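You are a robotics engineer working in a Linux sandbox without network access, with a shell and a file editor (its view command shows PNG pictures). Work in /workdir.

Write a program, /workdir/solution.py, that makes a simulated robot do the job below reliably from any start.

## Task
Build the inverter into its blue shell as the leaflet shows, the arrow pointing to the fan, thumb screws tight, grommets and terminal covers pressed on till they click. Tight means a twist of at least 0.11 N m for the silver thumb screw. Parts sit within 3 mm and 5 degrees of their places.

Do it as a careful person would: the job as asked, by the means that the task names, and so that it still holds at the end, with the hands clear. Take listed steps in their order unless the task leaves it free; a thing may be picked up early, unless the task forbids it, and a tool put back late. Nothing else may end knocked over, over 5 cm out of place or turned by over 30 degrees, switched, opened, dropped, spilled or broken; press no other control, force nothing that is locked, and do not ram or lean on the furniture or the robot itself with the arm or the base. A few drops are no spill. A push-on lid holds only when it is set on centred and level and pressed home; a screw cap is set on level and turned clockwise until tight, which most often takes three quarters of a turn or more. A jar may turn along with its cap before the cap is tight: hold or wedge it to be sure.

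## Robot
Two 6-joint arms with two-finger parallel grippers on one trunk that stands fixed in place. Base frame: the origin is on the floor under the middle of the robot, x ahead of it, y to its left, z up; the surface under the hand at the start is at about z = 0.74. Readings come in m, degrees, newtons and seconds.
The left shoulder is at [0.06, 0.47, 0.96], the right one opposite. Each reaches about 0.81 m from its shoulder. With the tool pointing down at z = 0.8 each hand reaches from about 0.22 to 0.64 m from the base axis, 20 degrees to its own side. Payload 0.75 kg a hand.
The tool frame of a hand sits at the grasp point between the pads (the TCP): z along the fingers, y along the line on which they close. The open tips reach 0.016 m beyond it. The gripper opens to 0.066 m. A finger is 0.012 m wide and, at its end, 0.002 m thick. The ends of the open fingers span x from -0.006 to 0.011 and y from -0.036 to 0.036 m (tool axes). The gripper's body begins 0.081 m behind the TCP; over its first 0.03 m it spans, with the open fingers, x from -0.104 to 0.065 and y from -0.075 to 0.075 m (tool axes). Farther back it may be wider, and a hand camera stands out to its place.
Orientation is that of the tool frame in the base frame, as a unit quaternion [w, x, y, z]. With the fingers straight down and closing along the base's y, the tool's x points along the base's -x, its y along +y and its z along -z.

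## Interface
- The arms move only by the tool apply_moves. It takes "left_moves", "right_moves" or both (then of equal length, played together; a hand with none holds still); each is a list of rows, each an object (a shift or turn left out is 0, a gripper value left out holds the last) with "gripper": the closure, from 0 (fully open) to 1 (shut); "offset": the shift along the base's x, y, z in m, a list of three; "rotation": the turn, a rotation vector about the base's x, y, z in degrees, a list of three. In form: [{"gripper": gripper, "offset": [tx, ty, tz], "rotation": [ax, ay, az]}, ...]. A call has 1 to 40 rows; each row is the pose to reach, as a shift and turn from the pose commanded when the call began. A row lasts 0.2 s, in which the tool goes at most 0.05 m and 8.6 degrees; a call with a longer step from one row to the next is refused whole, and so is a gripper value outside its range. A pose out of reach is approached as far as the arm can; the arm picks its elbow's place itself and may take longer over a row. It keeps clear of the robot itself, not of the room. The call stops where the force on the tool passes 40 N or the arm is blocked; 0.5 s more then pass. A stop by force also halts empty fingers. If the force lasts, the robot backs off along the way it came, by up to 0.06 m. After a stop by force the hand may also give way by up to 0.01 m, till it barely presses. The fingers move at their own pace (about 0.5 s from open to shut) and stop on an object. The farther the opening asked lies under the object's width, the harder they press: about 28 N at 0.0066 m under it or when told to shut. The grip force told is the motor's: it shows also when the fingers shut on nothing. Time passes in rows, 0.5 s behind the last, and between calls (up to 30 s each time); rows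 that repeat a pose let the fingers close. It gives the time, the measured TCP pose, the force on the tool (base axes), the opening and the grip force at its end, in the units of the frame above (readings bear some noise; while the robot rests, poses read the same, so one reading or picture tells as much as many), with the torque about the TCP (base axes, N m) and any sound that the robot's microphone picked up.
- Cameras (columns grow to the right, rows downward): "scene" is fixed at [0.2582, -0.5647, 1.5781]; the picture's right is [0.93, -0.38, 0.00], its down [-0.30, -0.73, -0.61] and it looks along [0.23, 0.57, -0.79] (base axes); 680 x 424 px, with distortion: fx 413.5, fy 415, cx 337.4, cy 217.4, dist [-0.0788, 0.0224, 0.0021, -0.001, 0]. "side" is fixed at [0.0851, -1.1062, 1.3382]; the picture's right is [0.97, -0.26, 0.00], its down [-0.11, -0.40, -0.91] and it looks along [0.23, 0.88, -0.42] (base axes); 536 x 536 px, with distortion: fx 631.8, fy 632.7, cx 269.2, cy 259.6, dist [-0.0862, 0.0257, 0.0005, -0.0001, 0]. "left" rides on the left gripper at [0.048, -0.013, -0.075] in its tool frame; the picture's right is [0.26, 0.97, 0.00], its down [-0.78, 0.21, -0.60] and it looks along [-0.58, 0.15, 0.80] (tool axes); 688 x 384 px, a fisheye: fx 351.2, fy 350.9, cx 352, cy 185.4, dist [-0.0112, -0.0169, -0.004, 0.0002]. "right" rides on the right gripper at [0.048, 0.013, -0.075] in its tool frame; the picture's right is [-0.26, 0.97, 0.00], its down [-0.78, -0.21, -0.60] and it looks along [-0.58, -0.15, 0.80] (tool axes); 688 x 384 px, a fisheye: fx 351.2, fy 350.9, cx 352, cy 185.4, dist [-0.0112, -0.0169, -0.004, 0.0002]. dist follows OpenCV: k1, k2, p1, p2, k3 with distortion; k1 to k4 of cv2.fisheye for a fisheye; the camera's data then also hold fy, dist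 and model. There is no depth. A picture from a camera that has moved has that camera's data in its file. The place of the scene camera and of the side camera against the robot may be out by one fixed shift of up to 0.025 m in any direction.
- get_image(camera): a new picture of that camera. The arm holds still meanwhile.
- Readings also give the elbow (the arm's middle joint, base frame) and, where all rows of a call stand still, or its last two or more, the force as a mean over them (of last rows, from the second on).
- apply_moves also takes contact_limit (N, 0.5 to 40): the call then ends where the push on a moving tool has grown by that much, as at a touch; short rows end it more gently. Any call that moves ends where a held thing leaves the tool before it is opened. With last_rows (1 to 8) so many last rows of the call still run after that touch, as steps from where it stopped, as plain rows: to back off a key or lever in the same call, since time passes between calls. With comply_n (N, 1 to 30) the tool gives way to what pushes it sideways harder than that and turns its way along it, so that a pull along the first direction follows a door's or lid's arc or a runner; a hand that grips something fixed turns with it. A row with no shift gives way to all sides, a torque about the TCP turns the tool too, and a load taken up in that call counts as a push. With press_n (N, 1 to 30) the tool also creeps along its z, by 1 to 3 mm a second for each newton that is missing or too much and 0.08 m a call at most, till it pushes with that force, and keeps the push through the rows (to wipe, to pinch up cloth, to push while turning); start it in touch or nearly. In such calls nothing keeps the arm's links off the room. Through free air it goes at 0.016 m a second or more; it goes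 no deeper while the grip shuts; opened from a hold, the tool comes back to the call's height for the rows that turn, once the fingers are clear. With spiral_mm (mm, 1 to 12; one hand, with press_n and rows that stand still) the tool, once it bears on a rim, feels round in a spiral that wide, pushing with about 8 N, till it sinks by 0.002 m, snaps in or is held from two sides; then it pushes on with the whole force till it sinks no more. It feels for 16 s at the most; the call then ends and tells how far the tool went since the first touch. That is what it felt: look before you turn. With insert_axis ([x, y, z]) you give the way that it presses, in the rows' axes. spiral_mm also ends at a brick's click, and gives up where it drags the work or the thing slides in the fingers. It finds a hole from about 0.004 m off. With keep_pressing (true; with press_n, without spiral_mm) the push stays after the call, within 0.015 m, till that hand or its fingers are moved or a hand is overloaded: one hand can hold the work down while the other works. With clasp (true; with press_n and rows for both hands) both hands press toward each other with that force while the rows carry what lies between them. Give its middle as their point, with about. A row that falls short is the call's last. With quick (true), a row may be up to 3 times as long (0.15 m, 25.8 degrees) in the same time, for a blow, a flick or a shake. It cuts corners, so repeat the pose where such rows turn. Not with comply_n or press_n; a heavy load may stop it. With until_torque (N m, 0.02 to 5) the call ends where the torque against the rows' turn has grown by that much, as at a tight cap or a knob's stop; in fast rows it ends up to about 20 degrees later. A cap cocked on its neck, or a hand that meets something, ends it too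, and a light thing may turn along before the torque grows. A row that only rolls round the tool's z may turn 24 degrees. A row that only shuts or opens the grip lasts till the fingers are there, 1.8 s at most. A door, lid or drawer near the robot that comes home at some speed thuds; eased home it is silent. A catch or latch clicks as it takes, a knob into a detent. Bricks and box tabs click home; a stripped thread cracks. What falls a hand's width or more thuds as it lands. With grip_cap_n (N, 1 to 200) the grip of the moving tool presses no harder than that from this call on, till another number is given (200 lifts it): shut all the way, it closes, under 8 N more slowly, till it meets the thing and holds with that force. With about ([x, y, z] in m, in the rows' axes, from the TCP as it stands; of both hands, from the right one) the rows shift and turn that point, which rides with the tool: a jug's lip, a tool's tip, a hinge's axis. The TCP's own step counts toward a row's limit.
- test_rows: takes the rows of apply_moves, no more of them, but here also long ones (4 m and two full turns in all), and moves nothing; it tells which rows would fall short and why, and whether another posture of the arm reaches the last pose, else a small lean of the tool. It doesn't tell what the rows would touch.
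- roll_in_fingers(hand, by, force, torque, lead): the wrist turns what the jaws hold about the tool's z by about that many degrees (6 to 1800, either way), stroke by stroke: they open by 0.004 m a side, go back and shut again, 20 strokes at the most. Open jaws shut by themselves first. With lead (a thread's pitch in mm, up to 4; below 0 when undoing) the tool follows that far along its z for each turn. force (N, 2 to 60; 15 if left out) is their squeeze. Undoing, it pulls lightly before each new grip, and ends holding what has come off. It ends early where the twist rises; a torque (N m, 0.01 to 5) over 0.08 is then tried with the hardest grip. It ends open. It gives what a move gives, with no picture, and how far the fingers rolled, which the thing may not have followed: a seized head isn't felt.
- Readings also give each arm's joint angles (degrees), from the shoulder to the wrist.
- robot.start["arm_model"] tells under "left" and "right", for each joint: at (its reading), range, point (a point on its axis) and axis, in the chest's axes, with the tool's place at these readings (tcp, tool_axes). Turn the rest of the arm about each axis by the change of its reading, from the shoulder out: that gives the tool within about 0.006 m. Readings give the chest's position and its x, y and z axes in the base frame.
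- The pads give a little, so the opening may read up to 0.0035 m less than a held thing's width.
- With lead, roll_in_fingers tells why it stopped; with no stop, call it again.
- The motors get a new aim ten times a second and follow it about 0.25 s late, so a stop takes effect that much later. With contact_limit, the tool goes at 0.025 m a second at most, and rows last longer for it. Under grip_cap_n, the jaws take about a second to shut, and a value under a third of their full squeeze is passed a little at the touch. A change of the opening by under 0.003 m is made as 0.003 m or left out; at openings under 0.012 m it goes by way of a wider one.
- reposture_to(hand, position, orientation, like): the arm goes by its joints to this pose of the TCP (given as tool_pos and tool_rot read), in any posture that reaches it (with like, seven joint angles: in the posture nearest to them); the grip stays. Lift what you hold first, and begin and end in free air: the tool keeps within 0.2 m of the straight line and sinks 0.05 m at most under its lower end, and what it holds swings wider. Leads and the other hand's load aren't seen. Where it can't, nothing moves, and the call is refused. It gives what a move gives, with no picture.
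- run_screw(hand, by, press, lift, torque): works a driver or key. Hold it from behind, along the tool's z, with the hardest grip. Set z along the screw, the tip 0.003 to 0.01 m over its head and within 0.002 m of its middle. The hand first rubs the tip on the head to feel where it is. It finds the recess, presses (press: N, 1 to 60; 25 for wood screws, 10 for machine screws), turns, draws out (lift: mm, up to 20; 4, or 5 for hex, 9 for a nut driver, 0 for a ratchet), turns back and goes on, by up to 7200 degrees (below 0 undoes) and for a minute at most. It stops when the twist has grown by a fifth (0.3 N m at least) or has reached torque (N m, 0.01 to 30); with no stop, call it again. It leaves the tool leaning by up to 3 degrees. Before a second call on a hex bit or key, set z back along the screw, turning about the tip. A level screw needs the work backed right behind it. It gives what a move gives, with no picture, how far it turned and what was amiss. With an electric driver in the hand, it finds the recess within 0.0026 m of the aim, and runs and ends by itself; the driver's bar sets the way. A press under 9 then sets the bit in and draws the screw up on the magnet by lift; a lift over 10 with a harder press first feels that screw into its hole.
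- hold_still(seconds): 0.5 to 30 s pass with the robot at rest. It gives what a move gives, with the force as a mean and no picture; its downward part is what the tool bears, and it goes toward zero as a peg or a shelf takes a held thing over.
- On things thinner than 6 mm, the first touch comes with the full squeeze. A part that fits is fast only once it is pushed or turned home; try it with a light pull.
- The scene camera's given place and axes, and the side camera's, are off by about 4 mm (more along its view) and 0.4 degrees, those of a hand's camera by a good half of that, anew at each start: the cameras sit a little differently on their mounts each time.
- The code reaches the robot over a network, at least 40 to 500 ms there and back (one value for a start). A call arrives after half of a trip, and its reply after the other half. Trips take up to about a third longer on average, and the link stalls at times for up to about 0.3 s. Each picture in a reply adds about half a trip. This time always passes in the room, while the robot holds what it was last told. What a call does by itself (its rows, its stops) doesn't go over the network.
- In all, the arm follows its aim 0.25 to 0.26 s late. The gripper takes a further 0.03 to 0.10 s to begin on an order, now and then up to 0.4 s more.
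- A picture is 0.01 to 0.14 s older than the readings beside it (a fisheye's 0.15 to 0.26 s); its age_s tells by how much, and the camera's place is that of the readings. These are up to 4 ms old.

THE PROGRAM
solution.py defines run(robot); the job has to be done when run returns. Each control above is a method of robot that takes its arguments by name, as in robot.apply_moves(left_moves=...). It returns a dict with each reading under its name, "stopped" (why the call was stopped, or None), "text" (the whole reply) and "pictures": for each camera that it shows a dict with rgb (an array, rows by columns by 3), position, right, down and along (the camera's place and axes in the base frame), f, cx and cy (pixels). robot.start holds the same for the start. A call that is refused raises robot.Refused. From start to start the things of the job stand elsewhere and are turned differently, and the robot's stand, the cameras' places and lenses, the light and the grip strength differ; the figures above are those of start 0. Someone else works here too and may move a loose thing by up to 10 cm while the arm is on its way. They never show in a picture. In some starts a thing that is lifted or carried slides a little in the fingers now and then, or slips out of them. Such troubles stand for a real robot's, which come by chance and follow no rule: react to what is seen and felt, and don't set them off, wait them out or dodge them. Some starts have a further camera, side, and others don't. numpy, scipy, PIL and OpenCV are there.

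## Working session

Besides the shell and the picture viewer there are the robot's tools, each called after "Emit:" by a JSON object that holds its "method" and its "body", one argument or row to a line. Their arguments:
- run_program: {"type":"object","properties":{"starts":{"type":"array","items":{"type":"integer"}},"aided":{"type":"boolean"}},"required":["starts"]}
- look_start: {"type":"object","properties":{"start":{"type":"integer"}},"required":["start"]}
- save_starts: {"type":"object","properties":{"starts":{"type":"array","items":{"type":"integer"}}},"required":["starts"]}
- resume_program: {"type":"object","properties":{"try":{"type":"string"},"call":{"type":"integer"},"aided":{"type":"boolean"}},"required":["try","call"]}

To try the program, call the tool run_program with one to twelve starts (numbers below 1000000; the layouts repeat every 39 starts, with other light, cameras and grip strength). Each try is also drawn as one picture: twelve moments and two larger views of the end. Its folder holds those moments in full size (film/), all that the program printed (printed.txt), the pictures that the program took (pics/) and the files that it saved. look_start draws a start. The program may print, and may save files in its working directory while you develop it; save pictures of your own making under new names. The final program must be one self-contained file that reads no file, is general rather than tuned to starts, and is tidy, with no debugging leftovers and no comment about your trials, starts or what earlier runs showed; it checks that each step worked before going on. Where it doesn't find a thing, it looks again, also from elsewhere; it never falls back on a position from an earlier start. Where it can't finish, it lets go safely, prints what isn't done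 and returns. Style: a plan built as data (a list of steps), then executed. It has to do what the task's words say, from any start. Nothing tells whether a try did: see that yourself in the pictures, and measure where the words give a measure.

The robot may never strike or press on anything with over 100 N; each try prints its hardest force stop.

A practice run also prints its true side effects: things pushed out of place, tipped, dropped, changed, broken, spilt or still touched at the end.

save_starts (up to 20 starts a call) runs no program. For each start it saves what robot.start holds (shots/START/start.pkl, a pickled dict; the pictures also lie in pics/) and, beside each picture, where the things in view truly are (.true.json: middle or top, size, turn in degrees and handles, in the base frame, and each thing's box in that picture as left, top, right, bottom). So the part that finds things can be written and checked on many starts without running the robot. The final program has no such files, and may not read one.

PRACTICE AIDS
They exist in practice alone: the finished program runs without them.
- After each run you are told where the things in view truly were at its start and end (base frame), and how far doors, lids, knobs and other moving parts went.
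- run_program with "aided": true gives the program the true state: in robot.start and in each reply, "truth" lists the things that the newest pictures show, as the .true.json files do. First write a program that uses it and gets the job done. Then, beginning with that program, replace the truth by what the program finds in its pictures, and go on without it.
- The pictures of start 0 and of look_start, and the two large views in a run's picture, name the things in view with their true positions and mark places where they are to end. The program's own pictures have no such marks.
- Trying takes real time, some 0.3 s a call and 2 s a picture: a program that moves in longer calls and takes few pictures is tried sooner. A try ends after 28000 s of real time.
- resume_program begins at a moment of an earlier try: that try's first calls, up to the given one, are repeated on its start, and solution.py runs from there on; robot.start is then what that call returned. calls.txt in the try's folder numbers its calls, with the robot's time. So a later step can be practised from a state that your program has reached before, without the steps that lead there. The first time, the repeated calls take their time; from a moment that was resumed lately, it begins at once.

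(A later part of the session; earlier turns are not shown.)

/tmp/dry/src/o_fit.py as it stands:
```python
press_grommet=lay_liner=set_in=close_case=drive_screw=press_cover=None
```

```bash
cd /workdir && cat src/o_fit.py src/p_plan.py src/q_run.py
```

```text
# ---------------------------------------------------------------- building parts in

LINER_LEAN = shift(y=-0.034) @ turn(X, 6) @ shift(y=0.034)  # leaves room for a finger between the liner and the wall
GRIP_PUSH, POKE_PUSH = 25, 50  # N, as asked for; a part slips in the fingers beyond the first
DEEP_TWIRL = turn(X, 180) @ shift(z=-0.0105)  # the tool's pose on a screw's seat, the fingertips just clear of the lid
HEAD = shift(z=0.01) @ turn(X, 180)
STROKE, LAST_STROKE = 280, 28  # degrees
RISING, TIGHT = 0.095, 0.125  # N m, as read


def set_in(berth):
    berth.insert()
    berth.let_go()


def check_fit(berth):
    """A part that does not sit right counts as loose again."""
    berth.confirm()
    if not berth.home:
        berth.thing.seat = None
        raise Trouble("the %s does not sit right" % berth.thing.name)


def lay_liner(berth):
    berth.lean = LINER_LEAN
    berth.insert()
    berth.let_go(5)


def check_liner(berth):
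    berth.thing.watched = False


def check_lid(berth):
    check_fit(berth)
    for thing in berth.cell.riders(berth.cell.one(BOARD)):
        thing.watched = False


# ---- push fits

@contextmanager
def steadied(berth, T, gap):
    """Have the other hand hold the case by its fins if a push from the tool pose T would slide it. Yields how to brace it."""
    cell, helper, case = berth.cell, berth.arm.partner, berth.cell.one(LOWER)
    if berth.axis[2] > 0.9:
        yield lambda force: None
        return
    scenery = cell.scenery() + [(shape, T) for shape, _ in hand(gap)]
    costs = reach_costs(cell, FIN_GRASPS, case.pose)[cell.arms.index(helper)] + [crowding(g, case.pose, scenery) for g in FIN_GRASPS]
    if np.isinf(costs.min()):
        raise Trouble("the %s hand cannot hold the case" % helper.side)
    grasp = FIN_GRASPS[costs.argmin()]
    close_in(cell, Leg(case, helper, grasp, case.pose, None, None))
    try:
        hold = helper.lead(helper.q, 0)
        yield lambda force: helper.play([hold + helper.yielding(0.8 * force * berth.axis - min(force, 10) * Z, PINCH)] * 2)
    finally:
        helper.relax()
        helper.grip(grasp.opening)
        helper.draw_back(0.04)


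def press(berth, home, point, most, brace, highest=np.inf):
    """Push a point of the tool towards where it is in the pose `home`, harder and harder, until the part clicks.

    Tells whether it got below the height `highest`; if a light push does not do that, no harder one is tried.
    """
    arm, axis = berth.arm, berth.axis

    def height():
        return axis @ (apply(arm.tool.pose, point) - apply(home, point))

    def push(force):
        arm.play([arm.lead(arm.reach(pose(height() * axis) @ home), 0) + arm.yielding(-force * axis, point)] * 3)

    arm.clicked = arm.partner.clicked = False
    with suppress(Stopped):
        for force in (8, *range(15, most + 1, 5)):
            brace(force)
            push(force)
            entered = height() < highest
            if arm.clicked or arm.partner.clicked or (force > 8 and not entered) or norm(arm.force) > 35:
                break
        for share in (0.5, 0):
            push(share * force)
            brace(share * force)
    berth.clicked = arm.clicked or arm.partner.clicked
    return berth.clicked or height() < highest


def push_on(berth):
    """Line a part up, and push it on as far as the grip can."""
    mouth = berth.entry.heights[0]
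    berth.approach()
    with steadied(berth, berth.goal(0), berth.opening) as brace:
        for _ in range(4):
            berth.enter(mouth)
            berth.arm.glide(berth.goal(0.005), pace=0.002, free=False)
            if press(berth, berth.goal(0), berth.lead[:3, 3], GRIP_PUSH, brace, mouth - MM):
                berth.release()
                break
            berth.back_out()
        else:
            raise Trouble("the %s does not go in" % berth.thing.name)
    berth.arm.draw_back(0.035)


def poke(berth):
    """Press on a part's end with the shut fingertips."""
    cell, thing = berth.cell, berth.thing
    places, ways = thing.kind.alike(berth.place), thing.kind.pokes
    costs = reach_costs(cell, ways, berth.host.pose @ places)
    costs[:, 1 - cell.arms.index(berth.arm)] += 1 if berth.axis[2] > 0.9 else np.inf
    for k, side, way in np.argwhere(costs < costs.min() + 3):
        costs[k, side, way] += crowding(ways[way], berth.host.pose @ places[k], cell.scenery([thing]), 0.02 * berth.axis)
    k, side, way = np.unravel_index(costs.argmin(), costs.shape)
    arm, home = cell.arms[side], places[k] @ ways[way].T
    spot = inv(ways[way].T) @ shift(z=thing.kind.shape.high[2])

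    def goal(short):
        return pose((berth.off[2] + short) * berth.axis) @ berth.host.pose @ home

    berth.arm, arm.busy = arm, True
    cell.travel(arm, goal(0.012) @ shift(z=-0.02), 0)
    with steadied(berth, goal(0), 0) as brace:
        sight(cell, arm, thing)
        arm.glide(goal(0.006), pace=0.012)
        cell.observe(arm, thing)
        arm.settle(goal(0) @ spot, spot, (1, 1, 1.2, 3, 3, 9), SHORT, tries=5)
        arm.advance(spot, SHORT + MM)
        press(berth, berth.host.pose @ home, spot[:3, 3], POKE_PUSH, brace)
        arm.glide(pose(0.015 * berth.axis) @ arm.tool.pose, pace=0.006, free=False)
    thing.loosen(doubt([0, 0, 4], 0))
    arm.unload()
    arm.draw_back(0.03)
    arm.grip(30)


def press_home(berth):
    """A part is home once it has clicked, or if the hardest push has left it in its place."""
    if not berth.clicked:
        poke(berth)
    if berth.clicked:
        berth.thing.put(berth.host, berth.place, doubt(0.3, [1, 1, 0]))
    berth.confirm()
    if not (berth.clicked or berth.home):
        raise Trouble("the %s has not clicked" % berth.thing.name)


# ---- screws

def wind(arm, angle, press, limit):
    """Turn what the fingers hold clockwise, pressing down, until the twist passes a limit. Returns the highest twist."""
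    start, most = arm.lead(arm.q, 0) + arm.yielding(-press * Z, PINCH), 0.0
    arm.play([start] * 2)
    for turned in np.linspace(0, angle, 8)[1:]:
        arm.play([start + arm.clockwise * turned] * 2)
        most = max(most, arm.moment[2])
        if most > limit:
            break
    return most


def take_head(berth, angle):
    """Wind the open hand back for a stroke, centre it on the screw and shut it."""
    arm = berth.arm
    arm.steer(spaced(arm, [arm.q, np.r_[arm.q[:5], -arm.chain.sense * angle / 2]]), free=False)
    if berth.thing not in berth.cell.observe(arm, berth.thing).fits:
        raise Trouble("the thumb screw is not to be seen in its hole")
    seat = berth.host.pose @ berth.place @ shift(*berth.off[:2])
    goal = seat @ turn(Z, heading((inv(seat) @ arm.tool.pose)[:3, 0])) @ DEEP_TWIRL
    arm.settle(goal @ HEAD, HEAD, (0.6, 0.6, 0.6, 1.2, 1.2, 10), tries=6)
    arm.grip(0)
    if not holds(arm, TWIRL):
        raise Trouble("the fingers did not shut on the thumb screw")


def start_screw(berth):
    """Put a screw into its post and give it a first turn."""
    arm = berth.arm
    berth.place = berth.place @ turn(Z, STROKE / 2 + arm.chain.sense * arm.reach(berth.goal(0))[5])
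    berth.insert(0.0045)
    wind(arm, STROKE, 6, RISING)
    berth.release()


def tighten(berth):
    """Turn a screw, stroke by stroke, until it has stood a firm twist several times running."""
    arm, firm = berth.arm, 0
    over = berth.host.pose @ berth.place @ turn(Z, -STROKE / 2) @ DEEP_TWIRL
    if gap_between(over, arm.tool.pose)[0] > 0.012:
        berth.cell.travel(arm, over @ shift(z=-0.035), TWIRL.opening)
        sight(berth.cell, arm, berth.thing)
        arm.glide(berth.host.pose @ berth.place @ turn(Z, -STROKE / 2) @ DEEP_TWIRL @ shift(z=-0.003), pace=0.006)
    try:
        for _ in range(30):
            angle, limit = (LAST_STROKE, np.inf) if firm else (STROKE, RISING)
            take_head(berth, angle)
            with suppress(Stopped):
                firm = firm + 1 if wind(arm, angle, 2, limit) > min(limit, TIGHT) else 0
            arm.relax()
            arm.grip(TWIRL.opening)
            if firm > 3:
                break
    finally:
        arm.grip(TWIRL.opening)
        arm.draw_back(0.035)
    berth.confirm()
    if firm <= 3 or not berth.home:
        raise Trouble("the thumb screw is not tight")


# ---------------------------------------------------------------- the job

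@dataclass(eq=False)
class Step:
    """Fill each of the `seats` (poses in the lower shell's frame) with a part of a kind.

    `put` gets the held part into its seat; `secure` makes it fast and checks it.
    `host` is the part that it fits to; `steepest` limits the grasp's tilt; `steadied` asks for the other hand on the case.
    """
    text: str
    kind: Kind
    seats: list
    entry: Entry
    put: callable
    secure: callable
    host: Kind = LOWER
    steepest: int = 90
    steadied: bool = False

    @cached_property
    def fitting(self):
        """For each seat: the part's poses in it and the grasps that have room there, with the cost of their crowding."""
        ways = {id(seat): [(at, k, crowding(grasp, roomy(self.kind, at), built_before(self.kind), self.kind.rise * at[:3, 2]))
                           for at in self.kind.alike(seat)[:self.kind.sides:1 + self.kind.small] for k, grasp in enumerate(self.kind.grasps)
                           if steepness(grasp) <= self.steepest and (at @ grasp.T)[2, 2] < -0.35] for seat in self.seats}
        return {key: [way for way in found if np.isfinite(way[2])] for key, found in ways.items()}


BOARD_SEAT = shift(z=0.0068)
FAN_SEAT, OUTLET_SEAT = shift(-0.113, 0, 0.003) @ turn(Z, -90), shift(0.113, 0, 0.003) @ turn(Z, 90)
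END_ENTRY = Entry((0.0266,), 0.04, np.eye(4), (0.35, 0.7, 1.2, 1.5, 0.6, 0.8))
COVER_ENTRY = Entry((0.017,), 0.025, shift(z=-0.0095), (0.4, 0.4, 1.2, 1.5, 1.5, 9))
PLAN = [
    Step("press the grommets into the flanges", GROMMET, [shift(a * 0.07, b * 0.061, 0.0128) for a, b in CORNERS],
         Entry((0.0084,), 0.03, shift(z=-0.0127), (0.5, 0.5, 1.2, 2, 2, 9)), push_on, press_home, steepest=30),
    Step("lay the liner in the lower shell", LINER, [shift(z=0.003)],
         Entry((0.008,), 0.06, np.eye(4), (0.6, 0.8, 1.2, 1.5, 1, 0.8)), lay_liner, check_liner),
    Step("set the circuit board on the liner", BOARD, [BOARD_SEAT],
         Entry((0.023, 0.003), 0.045, np.eye(4), (0.5, 0.7, 1.2, 1, 0.6, 0.5)), set_in, check_fit),
    Step("lay the thermal pad on the heat sink", PAD, [BOARD_SEAT @ shift(-0.022, 0.0298, 0.049)],
         Entry((0.0,), 0.03, np.eye(4), (0.7, 0.6, 1.2, 2, 1.5, 1.2)), set_in, check_fit, host=BOARD),
    Step("slide the fan end in at the arrow's head", FAN, [FAN_SEAT], END_ENTRY, set_in, check_fit),
    Step("slide the outlet end in", OUTLET, [OUTLET_SEAT], END_ENTRY, set_in, check_fit),
    Step("put the upper shell on", UPPER, [UPPER_SEAT],
         Entry((0.029,), 0.03, np.eye(4), (0.6, 0.35, 1.2, 1, 0.5, 0.25)), set_in, check_lid),
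    Step("screw the thumb screws tight", SCREW, [UPPER_SEAT @ shift(a * 0.101, b * 0.0375, 0.0385) for a, b in CORNERS],
         Entry((0.01,), 0.025, SCREW_TIP, (0.35, 0.35, 1.2, 1, 1, 9)), start_screw, tighten, steepest=0),
] + [
    Step("press the %s on" % kind.name, kind, [FAN_SEAT @ shift(x, -0.0185, 0.042) @ turn(X, 90)], COVER_ENTRY, push_on, press_home,
         host=FAN, steadied=True) for kind, x in ((RED_COVER, 0.0271), (BLACK_COVER, -0.0271))
]


def put_back(cell, arm):
    """Put the part that a hand holds back where it was taken from."""
    leg = arm.leg
    if leg.thing.rest:
        site = Site(leg.pick, 0, cell.bench, Entry((0.013,), 0.025, np.eye(4), (0.6, 0.6, 1.2, 1.5, 1.5, 1.5)), leg.thing.rest)
        leg = leg._replace(site=site, place=leg.pick)
    berth = Berth(cell, leg)
    with suppress(Trouble):
        berth.insert()
    if arm.load:
        berth.let_go()
        berth.confirm()


def clear_away(cell):
    """Get both hands empty and out of the way, as far as that can be done."""
    for arm in cell.arms:
        with suppress(Trouble, cell.robot.Refused):
            if arm.load:
                put_back(cell, arm)
        with suppress(Trouble, cell.robot.Refused):
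            arm.busy = arm.load is not None
            cell.park(arm)


def carry_out(cell, stances, steps):
    """Do the first of the steps. After a trouble the hands are cleared and the rest of the step is planned anew."""
    step, case, berth, troubles = steps[0], cell.one(LOWER), None, 0
    while berth or free_seats(cell, step):
        try:
            if troubles and not case.lost:
                cell.look_at(case.middle, 0.25)
            for thing in cell.things:
                if thing.lost and thing.kind not in (RACK, STAND):
                    seek(cell, thing)
            if berth is None or berth.thing.seat is None:
                stand_case(cell, stances, steps)
                berth = Berth(cell, fetch(cell, step))
                step.put(berth)
            step.secure(berth)
            berth = None
        except (Trouble, cell.robot.Refused) as trouble:
            troubles += 1
            if troubles > 5 + len(step.seats):
                raise
            print("Trying again to %s: %s." % (step.text, trouble))
            clear_away(cell)


def run(robot):
    cell, steps = Cell(robot), list(PLAN)
    try:
        calibrate(cell)
        survey(cell)
        stances = Stances(cell)
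        while steps:
            carry_out(cell, stances, steps)
            print("Done:", steps.pop(0).text)
    except (Trouble, robot.Refused) as trouble:
        print("Giving up: %s." % trouble)
    clear_away(cell)
    for step in steps:
        print("Not done:", step.text)
```

```bash
cd /workdir && cat src/n_skill.py src/h_arm.py
```

```text
# ---------------------------------------------------------------- picking up and putting down

TIPS = pose(PINCH) @ turn(X, 180)
SHORT = 0.0025  # how far above an entry a part is lined up


def sight(cell, arm, thing):
    """Observe a thing that ought to be in view, and give it up for lost if it is not."""
    view = cell.observe(arm, thing)
    glinting = thing.kind is SCREW and thing.rest is SCREW.rests[0] and Chart(thing.pose[:3, 3], 0.005, MM).share([view], "silver").mean() > 0.5
    if not (glinting or set(cell.riders(thing)) & set(view.fits)):
        thing.lose()
        raise Trouble("the %s is not where it was" % thing.name)


def close_in(cell, leg):
    """Bring the open fingers round a thing and shut them."""
    arm, thing, grasp = leg.arm, leg.thing, leg.grasp
    thing.respin(inv(thing.pose) @ leg.pick if thing.kind.sides > 1 else np.eye(4))

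    def goal(short):
        return thing.pose @ grasp.T @ shift(z=-short)

    planned = goal(0)
    cell.travel(arm, goal(0.04), grasp.opening)
    for short, pace in ((0.015, 0.025), (0, 0.006)):
        sight(cell, arm, thing)
        if max(np.divide(gap_between(planned, goal(0)), (0.012, 14))) > 1:
            raise Trouble("the %s lies otherwise than it seemed" % thing.name)
        arm.glide(goal(short), pace=pace, free=short > 0)
    arm.settle(goal(0) @ TIPS, TIPS, (1.0, 1.0, 0.7, 1.5, 1.5, 1.5), tries=4)
    arm.grip(0)
    if not holds(arm, grasp):
        arm.grip(grasp.opening)
        arm.draw_back(0.04)
        thing.loosen(thing.play())
        raise Trouble("the fingers did not shut on the %s as they should" % thing.name)


def holds(arm, grasp):
    return min(grasp.width - 2, 0.85 * grasp.width - 1) < arm.gap < grasp.width + 1.2 if grasp.width else arm.gap > 2


def pick(cell, leg):
    """Take hold of a thing and lift it."""
    arm, thing, pinch = leg.arm, leg.thing, leg.grasp.T @ pose(PINCH)
    close_in(cell, leg)
    slid = twist(inv(thing.pose @ pinch) @ arm.tool.pose @ pose(PINCH)) * (1, 0, 1, 0, 1, 0)
    held = pose(PINCH) @ inv(untwist(slid)) @ inv(pinch)
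    thing.put(arm.tool, held, carried(inv(held) @ pose(PINCH), doubt([1.2, 0.4, 1.2], [1.5, 3, 1.5])))
    arm.load, arm.leg, arm.busy = thing, leg, True
    arm.glide(pose(thing.kind.rise * Z if thing.rest else 0.03 * thing.pose[:3, 2]) @ arm.tool.pose, pace=0.012, free=False)
    if thing.kind.small:
        arm.draw_back(0.02)
    check_load(cell, arm)


def check_load(cell, arm, *doubted):
    """Observe, and make sure that the hand still holds its part. A thin one does not show in the fingers' gap."""
    thing, grasp = arm.load, arm.leg.grasp
    seen = thing in cell.observe(arm, *doubted).fits
    if not holds(arm, grasp) or (not seen and 0 < grasp.width < 2):
        arm.unload()
        thing.lose()
        raise Trouble("the %s has left the fingers" % thing.name)


class Berth:
    """A held part and the place that it is going to."""

    def __init__(self, cell, leg):
        self.cell, self.arm, self.thing, self.site, self.lean = cell, leg.arm, leg.thing, leg.site, np.eye(4)
        self.host, self.entry, self.place, self.opening = leg.site.host, leg.site.entry, leg.place, leg.grasp.opening
        self.clicked = False

    @property
    def lead(self):
        return self.thing.T @ self.entry.lead

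    @property
    def axis(self):
        return (self.host.pose @ self.place)[:3, 2]

    @property
    def off(self):
        """The part's twist from its place."""
        return twist(inv(self.host.pose @ self.place @ self.lean) @ self.thing.pose)

    def goal(self, height):
        """The tool's pose with the part that far out of its place."""
        return self.host.pose @ self.place @ shift(z=height) @ self.lean @ inv(self.thing.T)

    def look(self):
        check_load(self.cell, self.arm, self.cell.one(LOWER))

    def approach(self):
        self.cell.travel(self.arm, self.goal(self.entry.heights[0] + self.entry.hover))
        self.look()

    def enter(self, height):
        """Line the part up over a height at which it may catch, and take it a little way past."""
        arm = self.arm
        arm.glide(self.goal(height + 0.006), pace=0.012, free=height == self.entry.heights[0])
        for _ in range(1 + (self.site.entry is not FLAT_ENTRY)):
            self.look()
            arm.settle(self.goal(height) @ self.lead, self.lead, self.entry.slack, SHORT)
        arm.advance(self.lead, min(SHORT + 0.003, self.off[2] + 0.001))

    def sink(self, depth):
        """Ease the part down to a height. Tells whether it got there."""
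        for height in np.linspace(self.off[2], depth, 2 + int(abs(self.off[2] - depth) / 0.009))[1:]:
            self.arm.glide(self.goal(height), pace=0.003, free=False)
            if self.off[2] > max(height, 0) + 0.004:
                return False
        self.look()
        return self.off[2] < max(depth, 0) + 0.002

    def back_out(self):
        self.arm.glide(self.goal(self.entry.heights[0] + 0.012), pace=0.006, free=False)

    def insert(self, depth=-0.001):
        self.approach()
        for _ in range(5):
            for height in self.entry.heights:
                self.enter(height)
            if self.sink(depth):
                return
            self.back_out()
        raise Trouble("the %s does not go in" % self.thing.name)

    def release(self, opening=None):
        """Open the fingers, and take the part to stay where it is, or to drop flat if it leans."""
        arm, thing, rest = self.arm, self.thing, self.site.rest
        arm.relax()
        arm.grip(opening or self.opening)
        arm.unload()
        if rest:
            thing.lie(self.host.pose @ self.place, rest, *((3, 5) if self.host is self.cell.bench else (1, 1)))
        elif thing.kind.small:
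            thing.put(self.host, self.place @ shift(z=max(self.off[2], 0)), doubt([0.3, 0.3, 2], [2, 2, 0]))
        else:
            thing.put(self.host, self.place @ untwist(self.off * (1, 1, 1, 0, 0, 1) * (self.lean[2, 2] == 1)), doubt(1, 1))
        thing.rest, thing.seat, self.lean = rest, self.site.seat, np.eye(4)
        self.cell.one(LOWER).loosen(self.cell.one(LOWER).leeway([0.7, 0.7, 0], [0, 0, 0.4]))

    def let_go(self, opening=None):
        self.release(opening)
        self.arm.draw_back(0.035)

    def seen(self):
        """Whether the part shows where it was let go, from here or else from another side."""
        cell, thing = self.cell, self.thing
        view = cell.observe(self.arm, thing)
        return thing in view.fits or thing in cell.look_at(thing.middle, 0.14 + 0.8 * thing.shape.radius, thing, unlike=view).fits

    def confirm(self):
        if not self.seen():
            self.thing.lose()
            raise Trouble("the %s is not to be seen in its place" % self.thing.name)

    @property
    def home(self):
        """Whether the part is believed to sit in its place."""
        if self.thing.kind.small:
            return abs(self.off[2]) < 0.0013
        return norm(self.off[:3]) < 0.0022 and np.degrees(norm(self.off[3:])) < 4


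def anchored(leg):
    """The leg with its place told in the frame of the site's host, so that it follows what is learnt of the host."""
    return leg._replace(place=inv(leg.site.host.pose) @ leg.place)


def shift_part(cell, leg):
    """Carry a part to a site where it rests."""
    leg = anchored(leg)
    pick(cell, leg)
    berth = Berth(cell, leg)
    berth.insert()
    berth.let_go()
    if leg.site.rest.lying or not berth.seen():
        leg.thing.lose()
        seek(cell, leg.thing)


def fetch(cell, step):
    """Get a part for a step into the hand that can build it in, by way of other sites if need be. Returns the last leg."""
    parts, host = loose(cell, step.kind), cell.one(step.host)
    for _ in range(5):
        sites = resting_sites(cell, parts)
        goals = [Site(host.pose @ (seat if host.kind is LOWER else inv(host.seat) @ seat), np.inf, host, step.entry, None, seat) for seat in free_seats(cell, step)]
        _, legs = Relay(cell, parts, sites + goals, step.steepest).way(np.r_[np.full(len(sites), np.inf), np.zeros(len(goals))])
        if not legs:
            if not (step.kind.small and any(set_aside(cell, part, cell.one(LOWER).pose[None], True) for part in parts)):
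                break
        elif len(legs) == 1:
            leg = anchored(legs[0])
            pick(cell, leg)
            return leg
        else:
            shift_part(cell, legs[0])
            parts = [legs[0].thing]
    raise Trouble("there is no way to bring the %s" % step.kind.name)


def set_aside(cell, thing, sweep, rough=False):
    """Take a small part out of the way of the case, best to where both hands reach it. Tells whether there was a way."""
    sites = [site for site in resting_sites(cell, [thing]) if not rough or site.rest.lying]
    if not sites or rough and not (thing.rest and thing.rest.lying):
        return False
    relay, points = Relay(cell, [thing], sites, rough=rough), np.array([site.T[:3, 3] for site in sites])
    reach = np.minimum(np.minimum.reduceat(relay.cost.min(axis=2), relay.first)[1:], 3).sum(axis=1) / 2
    prices = np.where([site.host is cell.bench for site in sites], 3 + reach + under(points, sweep, 0.07).any(axis=0), 0)
    _, legs = relay.way(np.where(in_the_way(cell, points, sweep).any(axis=0), np.inf, relay.fees[1:] + prices))
    if legs:
        shift_part(cell, legs[0])
    return bool(legs) or not rough and set_aside(cell, thing, sweep, True)


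def slide(cell, move):
    """Drag the case along the bench."""
    arm, case = move.leg.arm, move.leg.thing
    close_in(cell, move.leg)
    try:
        for stop in [*move.sweep[3:-2:3], move.leg.place, move.leg.place]:
            if max(np.divide(gap_between(case.pose, stop), (0.005, 4))) > 1:
                hold = inv(case.pose) @ arm.tool.pose
                pull = arm.yielding(3.5 * unit((stop @ hold - arm.tool.pose)[:3, 3]), PINCH)
                arm.play([aim + pull for aim in arm.aims_for(arm.line(stop @ hold, 0.012))[:-1]])
                arm.relax()
                case.lie(levelled(arm.tool.pose @ inv(hold)), case.rest, 3, 3)
                cell.observe(arm, case)
    finally:
        arm.grip(move.leg.grasp.opening)
        case.loosen(case.leeway([1.5, 1.5, 0], [0, 0, 1]))
        arm.draw_back(0.05)
    sight(cell, arm, case)


def stand_case(cell, stances, steps):
    """Move the case, as far as that helps, to where the hands reach what comes next. Small parts are kept clear of it."""
    stuck = []
    for _ in range(20):
        move = stances.move(steps, stuck)
        sweep = move.sweep if move else cell.one(LOWER).pose[None]
        later = [t for t in cell.things if t.kind.small and t.seat is None and (move or t.kind is not steps[0].kind)]
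        blocking = [t for t in later if t not in stuck and in_the_way(cell, t.middle[None], sweep).any()]
        if blocking:
            stuck += [] if set_aside(cell, blocking[0], sweep) else blocking[:1]
        elif move is None:
            return
        elif move.leg.site.entry:
            shift_part(cell, move.leg)
        else:
            slide(cell, move)


# ---------------------------------------------------------------- driving an arm

STIFFNESS = np.array([2.4, 4.6, 4.0, 0.7, 2.3, 0.15])  # N m for each degree
JUMP = np.array([0.18, 0.2, 0.3, 0.25, 0.45, 0.35])  # degrees by which each joint slips as it breaks free
CHANCE = np.random.default_rng(0)


class Arm:
    """One arm. `q` is where its joints are read, `aim` where they were told to go, `tool` where the fingers truly are."""

    def __init__(self, robot, side, belief):
        self.robot, self.side, self.chain = robot, side, Chain(side)
        self.joints = Joints(belief, self.chain, np.delete(robot.start[side + "_joint angles"], 2))
        self.tool = Frame(belief, self.joints, np.eye(4), doubt(0.8, 0.3))
        self.clicked = self.busy = False
        self.read(robot.start)
        mount = inv(self.chain.forward(self.q)) @ View(robot.start["pictures"][side]).T
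        self.camera = Frame(belief, self.tool, mount, doubt([2.5, 2.5, 4.0], 0.25))
        self.aim, self.aim_known = self.q.copy(), False
        self.bias, self.drag = np.zeros(6), np.zeros(6)
        self.load = self.leg = self.partner = None
        self.greys, self.clockwise = [], self.chain.sense * np.eye(6)[5]

    @property
    def q(self):
        return self.joints.q

    def read(self, reply):
        self.reply = reply
        self.clicked |= any(line.startswith("heard") and ("snap" in line or "click" in line) for line in reply["text"].splitlines())
        self.gap = reply[self.side + "_finger_gap"] / MM
        self.force, self.moment = (np.array(reply[self.side + key]) for key in ("_contact_force", "_moment"))
        w, x, y, z = reply[self.side + "_tool_rot"]
        self.note(pose(reply[self.side + "_tool_pos"], Rotation.from_quat([x, y, z, w]).as_matrix()),
                  np.delete(reply[self.side + "_joint angles"], 2))

    def note(self, T, q):
        """Take in the tool's pose as read. What the offsets leave unexplained fades as the posture changes."""
        for _ in range(2):
            J = self.chain.jacobian(q) / np.array([1e-4] * 3 + [1e-3] * 3)[:, None]
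            now = self.chain.forward(q)
            miss = np.r_[(T - now)[:3, 3] / 1e-4, now[:3, :3] @ twist(inv(now) @ T)[3:] / 1e-3]
            q = q + np.linalg.solve(J.T @ J + np.eye(6) / 0.1 ** 2, J.T @ miss)
        moved = norm((q - self.q) * (1, 1, 1, 0.5, 0.5, 0.3))
        kept = np.exp(-moved / 40)
        self.tool.T = untwist(kept * twist(self.tool.T))
        self.tool.loosen((1 - kept ** 2) * doubt(0.9, 0.35) + min(1.0, moved) * doubt(0.12, 0.05), kept)
        self.joints.q = q

    def joints_for_all(self, poses):
        """The readings at which the fingers truly have each of these poses; NaN where they cannot."""
        return self.chain.inverse(poses @ inv(self.tool.T)) - self.joints.offset

    def joints_for(self, T):
        q = self.joints_for_all(T)
        return None if np.isnan(q[0]) else q

    def reach(self, T):
        q = self.joints_for(T)
        if q is None:
            raise Trouble("a place is out of the %s arm's reach" % self.side)
        return q

    def pose_at(self, q):
        return self.chain.forward(q + self.joints.offset) @ self.tool.T

    # ---- moving

    def lead(self, q, strain):
        """The aim that holds joints at q against weight, with a share of each one's friction (-1 to 1) taken up."""
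        sag, friction = lag(self.chain, q)
        return q - sag - self.bias + (friction + self.drag) * strain

    def aims_for(self, path):
        """The aims that take the joints along a path, and leave them at its end with no strain."""
        aims, q, strain = [], self.q, np.zeros(6)
        for goal in path:
            strain, q = np.clip(strain + (goal - q) / 0.1, -1, 1), goal
            aims.append(self.lead(goal, strain))
        return aims + [aims[-1], self.lead(q, 0)]

    def rows_for(self, aims):
        first, rows = self.chain.forward(self.aim), []
        for T in map(self.chain.forward, aims):
            rows.append({"offset": (T - first)[:3, 3].tolist(), "rotation": np.degrees(twist(T @ inv(first))[3:]).tolist()})
        return rows

    def play(self, aims, gap=None, **options):
        """Send joint aims as rows, splitting those that are too long."""
        steps = []
        for a, b in zip([self.aim] + list(aims), aims):
            metres, degrees = gap_between(self.chain.forward(a), self.chain.forward(b))
            rows = max(metres / 0.046, degrees / 8.0) if (a - b)[:5].any() else abs(a - b)[5] / 22.0
            steps += list(np.linspace(a, b, 2 + int(rows))[1:])
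        while steps:
            now, steps = steps[:40], steps[40:]
            rows = self.rows_for(now)
            if gap is not None:
                rows = [dict(row, gripper=float(np.clip(1 - gap / FINGER_TRAVEL, 0, 1))) for row in rows]
            self.read(self.robot.apply_moves(**{self.side + "_moves": rows}, **options))
            self.aim = np.array(now[-1])
            if self.reply["stopped"]:
                for arm in (self, self.partner):
                    arm.read(self.reply)
                    arm.aim, arm.aim_known = arm.lead(arm.q, 0), False
                raise Stopped("the %s hand was %s" % (self.side, self.reply["stopped"]))

    def relax(self):
        """Stay here, and press on nothing."""
        self.play([self.lead(self.q, 0)] * 2)

    def unload(self):
        self.load, self.busy, self.bias, self.drag = None, False, np.zeros(6), np.zeros(6)

    @property
    def touches(self):
        """Whether something bears the hand up. Of the force's parts, only the vertical one is told well enough."""
        return self.force[2] > 7

    def steer(self, path, gap=None, free=True):
        """Take the joints along a path. In free air, what they fall short by is allowed for from then on."""
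        start = self.q
        self.play(self.aims_for(path), gap)
        if free and not self.touches:
            late = path[-1] - ([start] + list(path))[len(path) // 2]
            sure = (np.abs(late) > 0.3) & (late * (path[-1] - start) > 0)
            miss = self.q - path[-1]
            self.bias += np.where(sure, np.where(np.abs(miss) > 0.4, 0.8, 0.35) * miss, 0)

    def line(self, goal, pace=0.025):
        """Joints along the straight line to a pose, slowing towards its end."""
        start = self.tool.pose
        metres, degrees = gap_between(start, goal)
        whole = left = max(metres, degrees * 4 * MM, 0.1 * MM)
        path = []
        while left > 0:
            left = max(0.0, left - np.clip(0.45 * left, 0.8 * MM, pace))
            path.append(self.reach(blend(start, goal, 1 - left / whole)))
        return path

    def glide(self, goal, gap=None, pace=0.025, free=True):
        self.steer(self.line(goal, pace), gap, free)

    def draw_back(self, distance):
        self.glide(self.tool.pose @ shift(z=-distance), pace=0.012, free=False)

    def leverage(self, spot):
        """The twist of a frame on the tool for each degree of each joint, and the joint that best moves it along its z."""
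        J = adjoint(inv(self.tool.T @ spot)) @ self.joints.slope()[:, self.joints.slot]
        return J, max((0, 1, 2, 4), key=lambda j: abs(unit(J[:3, j])[2]))

    def nudge(self, step):
        """Move joints by a little, and learn from how far they got."""
        goal, way = self.q + step, np.sign(step)
        count = int(np.clip(np.abs(step).max() / 0.25, 1, 5))
        self.play([self.lead(q, way) for q in np.linspace(self.q, goal, count + 1)[1:]] + [self.lead(goal, way), self.lead(goal, 0)])
        miss = np.clip(self.q - goal, -1, 1) * np.abs(way) * (not self.touches)
        self.bias += 0.35 * miss
        self.drag = np.clip(self.drag - 0.25 * miss * way, -0.15, 0.8)

    def settle(self, goal, spot, slack, short=0.0, tries=10):
        """Bring a frame on the tool to `short` above its goal, on the arc by which `advance` goes there.

        `slack` is the miss that will do, in mm and degrees. Joints slip by jumps, so this takes some tries.
        Returns the miss that is left, in units of the slack.
        """
        scale = np.r_[np.array(slack[:3]) * MM, np.radians(slack[3:])]
        for k in range(tries + 1):
            J, joint = self.leverage(spot)
            slide = np.eye(6) - np.outer(J[:, joint] / J[2, joint] * (1, 1, 0, 1, 1, 1), np.eye(6)[2]) * (short > 0)
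            miss = (slide @ twist(inv(self.tool.pose @ spot) @ goal) + (0, 0, short, 0, 0, 0)) / scale
            if np.abs(miss).max() < 1 + 0.1 * k or k == tries or self.touches:
                return np.abs(miss).max()
            J = slide @ J / scale[:, None]
            moving = CHANCE.random((3000, 6)) < 0.5
            A = J * moving[:, None]
            steps = np.linalg.solve(A.transpose(0, 2, 1) @ A + 0.3 * np.eye(6), (miss @ A)[..., None])[..., 0]
            steps += moving * CHANCE.normal(size=steps.shape) * JUMP * CHANCE.random((len(steps), 1))
            steps[np.abs(steps) < 0.7 * JUMP] = 0
            cost = ((miss - steps @ J.T) ** 2).sum(axis=1) + (steps != 0) @ (0.2 * JUMP * np.linalg.norm(J, axis=0)) ** 2
            self.nudge(steps[np.argmin(cost + 0.3 * (steps ** 2).sum(axis=1) + 1e3 * ~steps.any(axis=1))])

    def advance(self, spot, distance):
        """Move a frame on the tool down its z by one joint alone, which keeps it truest."""
        J, joint = self.leverage(spot)
        self.play(self.aims_for(np.linspace(self.q, self.q - np.eye(6)[joint] * distance / J[2, joint], 4)[1:]))

    def swing_to(self, q):
        """Go to joints through free air by an absolute order, after which the aim is known."""
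        aim = self.lead(q, np.clip((q - self.q) / 0.5, -1, 1))
        T = self.chain.forward(aim)
        x, y, z, w = Rotation.from_matrix(T[:3, :3]).as_quat()
        self.read(self.robot.reposture_to(hand=self.side, position=T[:3, 3].tolist(), orientation=[w, x, y, z],
                                          like=np.insert(aim, 2, 0).tolist()))
        self.aim, self.aim_known = aim, True

    def grip(self, gap, **options):
        """Open or shut the fingers to a gap in mm."""
        self.play([self.aim] * 2, gap, **options)

    def yielding(self, force, point):
        """By how many degrees the aims must lead the joints for a force (base axes) at a point of the tool (tool axes)."""
        J = np.degrees(self.chain.jacobian(self.q + self.joints.offset))
        return J.T @ np.r_[force, np.cross(self.tool.pose[:3, :3] @ point, force)] / STIFFNESS

    # ---- seeing

    def take(self, picture):
        """A picture of this hand's camera, placed as well as is known, with the fingers masked."""
        view = View(picture, self.greys)
        view.arm, view.reply, view.q = self, self.reply, self.q
        view.frame, view.T = self.camera, self.camera.pose
        width, height = view.size
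        rays = view.rays(np.stack(np.meshgrid(np.arange(1, width, 3), np.arange(1, height, 3)), -1))
        own = self.camera.T
        hidden = (fingers(round(self.gap * 2) / 2).cast(own[:3, 3], rays @ own[:3, :3].T)[1] >= 0) | (rays[:, 2] < 0.5)
        hidden = cv2.resize(hidden.reshape((height + 1) // 3, -1).astype(np.uint8), (width, height), interpolation=cv2.INTER_NEAREST)
        view.clear = 1 - cv2.dilate(hidden, np.ones((5, 5), np.uint8))
        return view

    def picture(self):
        return self.robot.get_image(camera=self.side)["pictures"][self.side]

    def sight_fingers(self, picture):
        """Find how the camera sits on the hand from the open fingers in its picture. Tells whether they were seen."""
        view = View(picture)
        view.frame = self.camera
        return measure(view, self.tool, fingers(round(self.gap * 2) / 2), floor=doubt(0.1, 0.1), least=0.3)[1]
```

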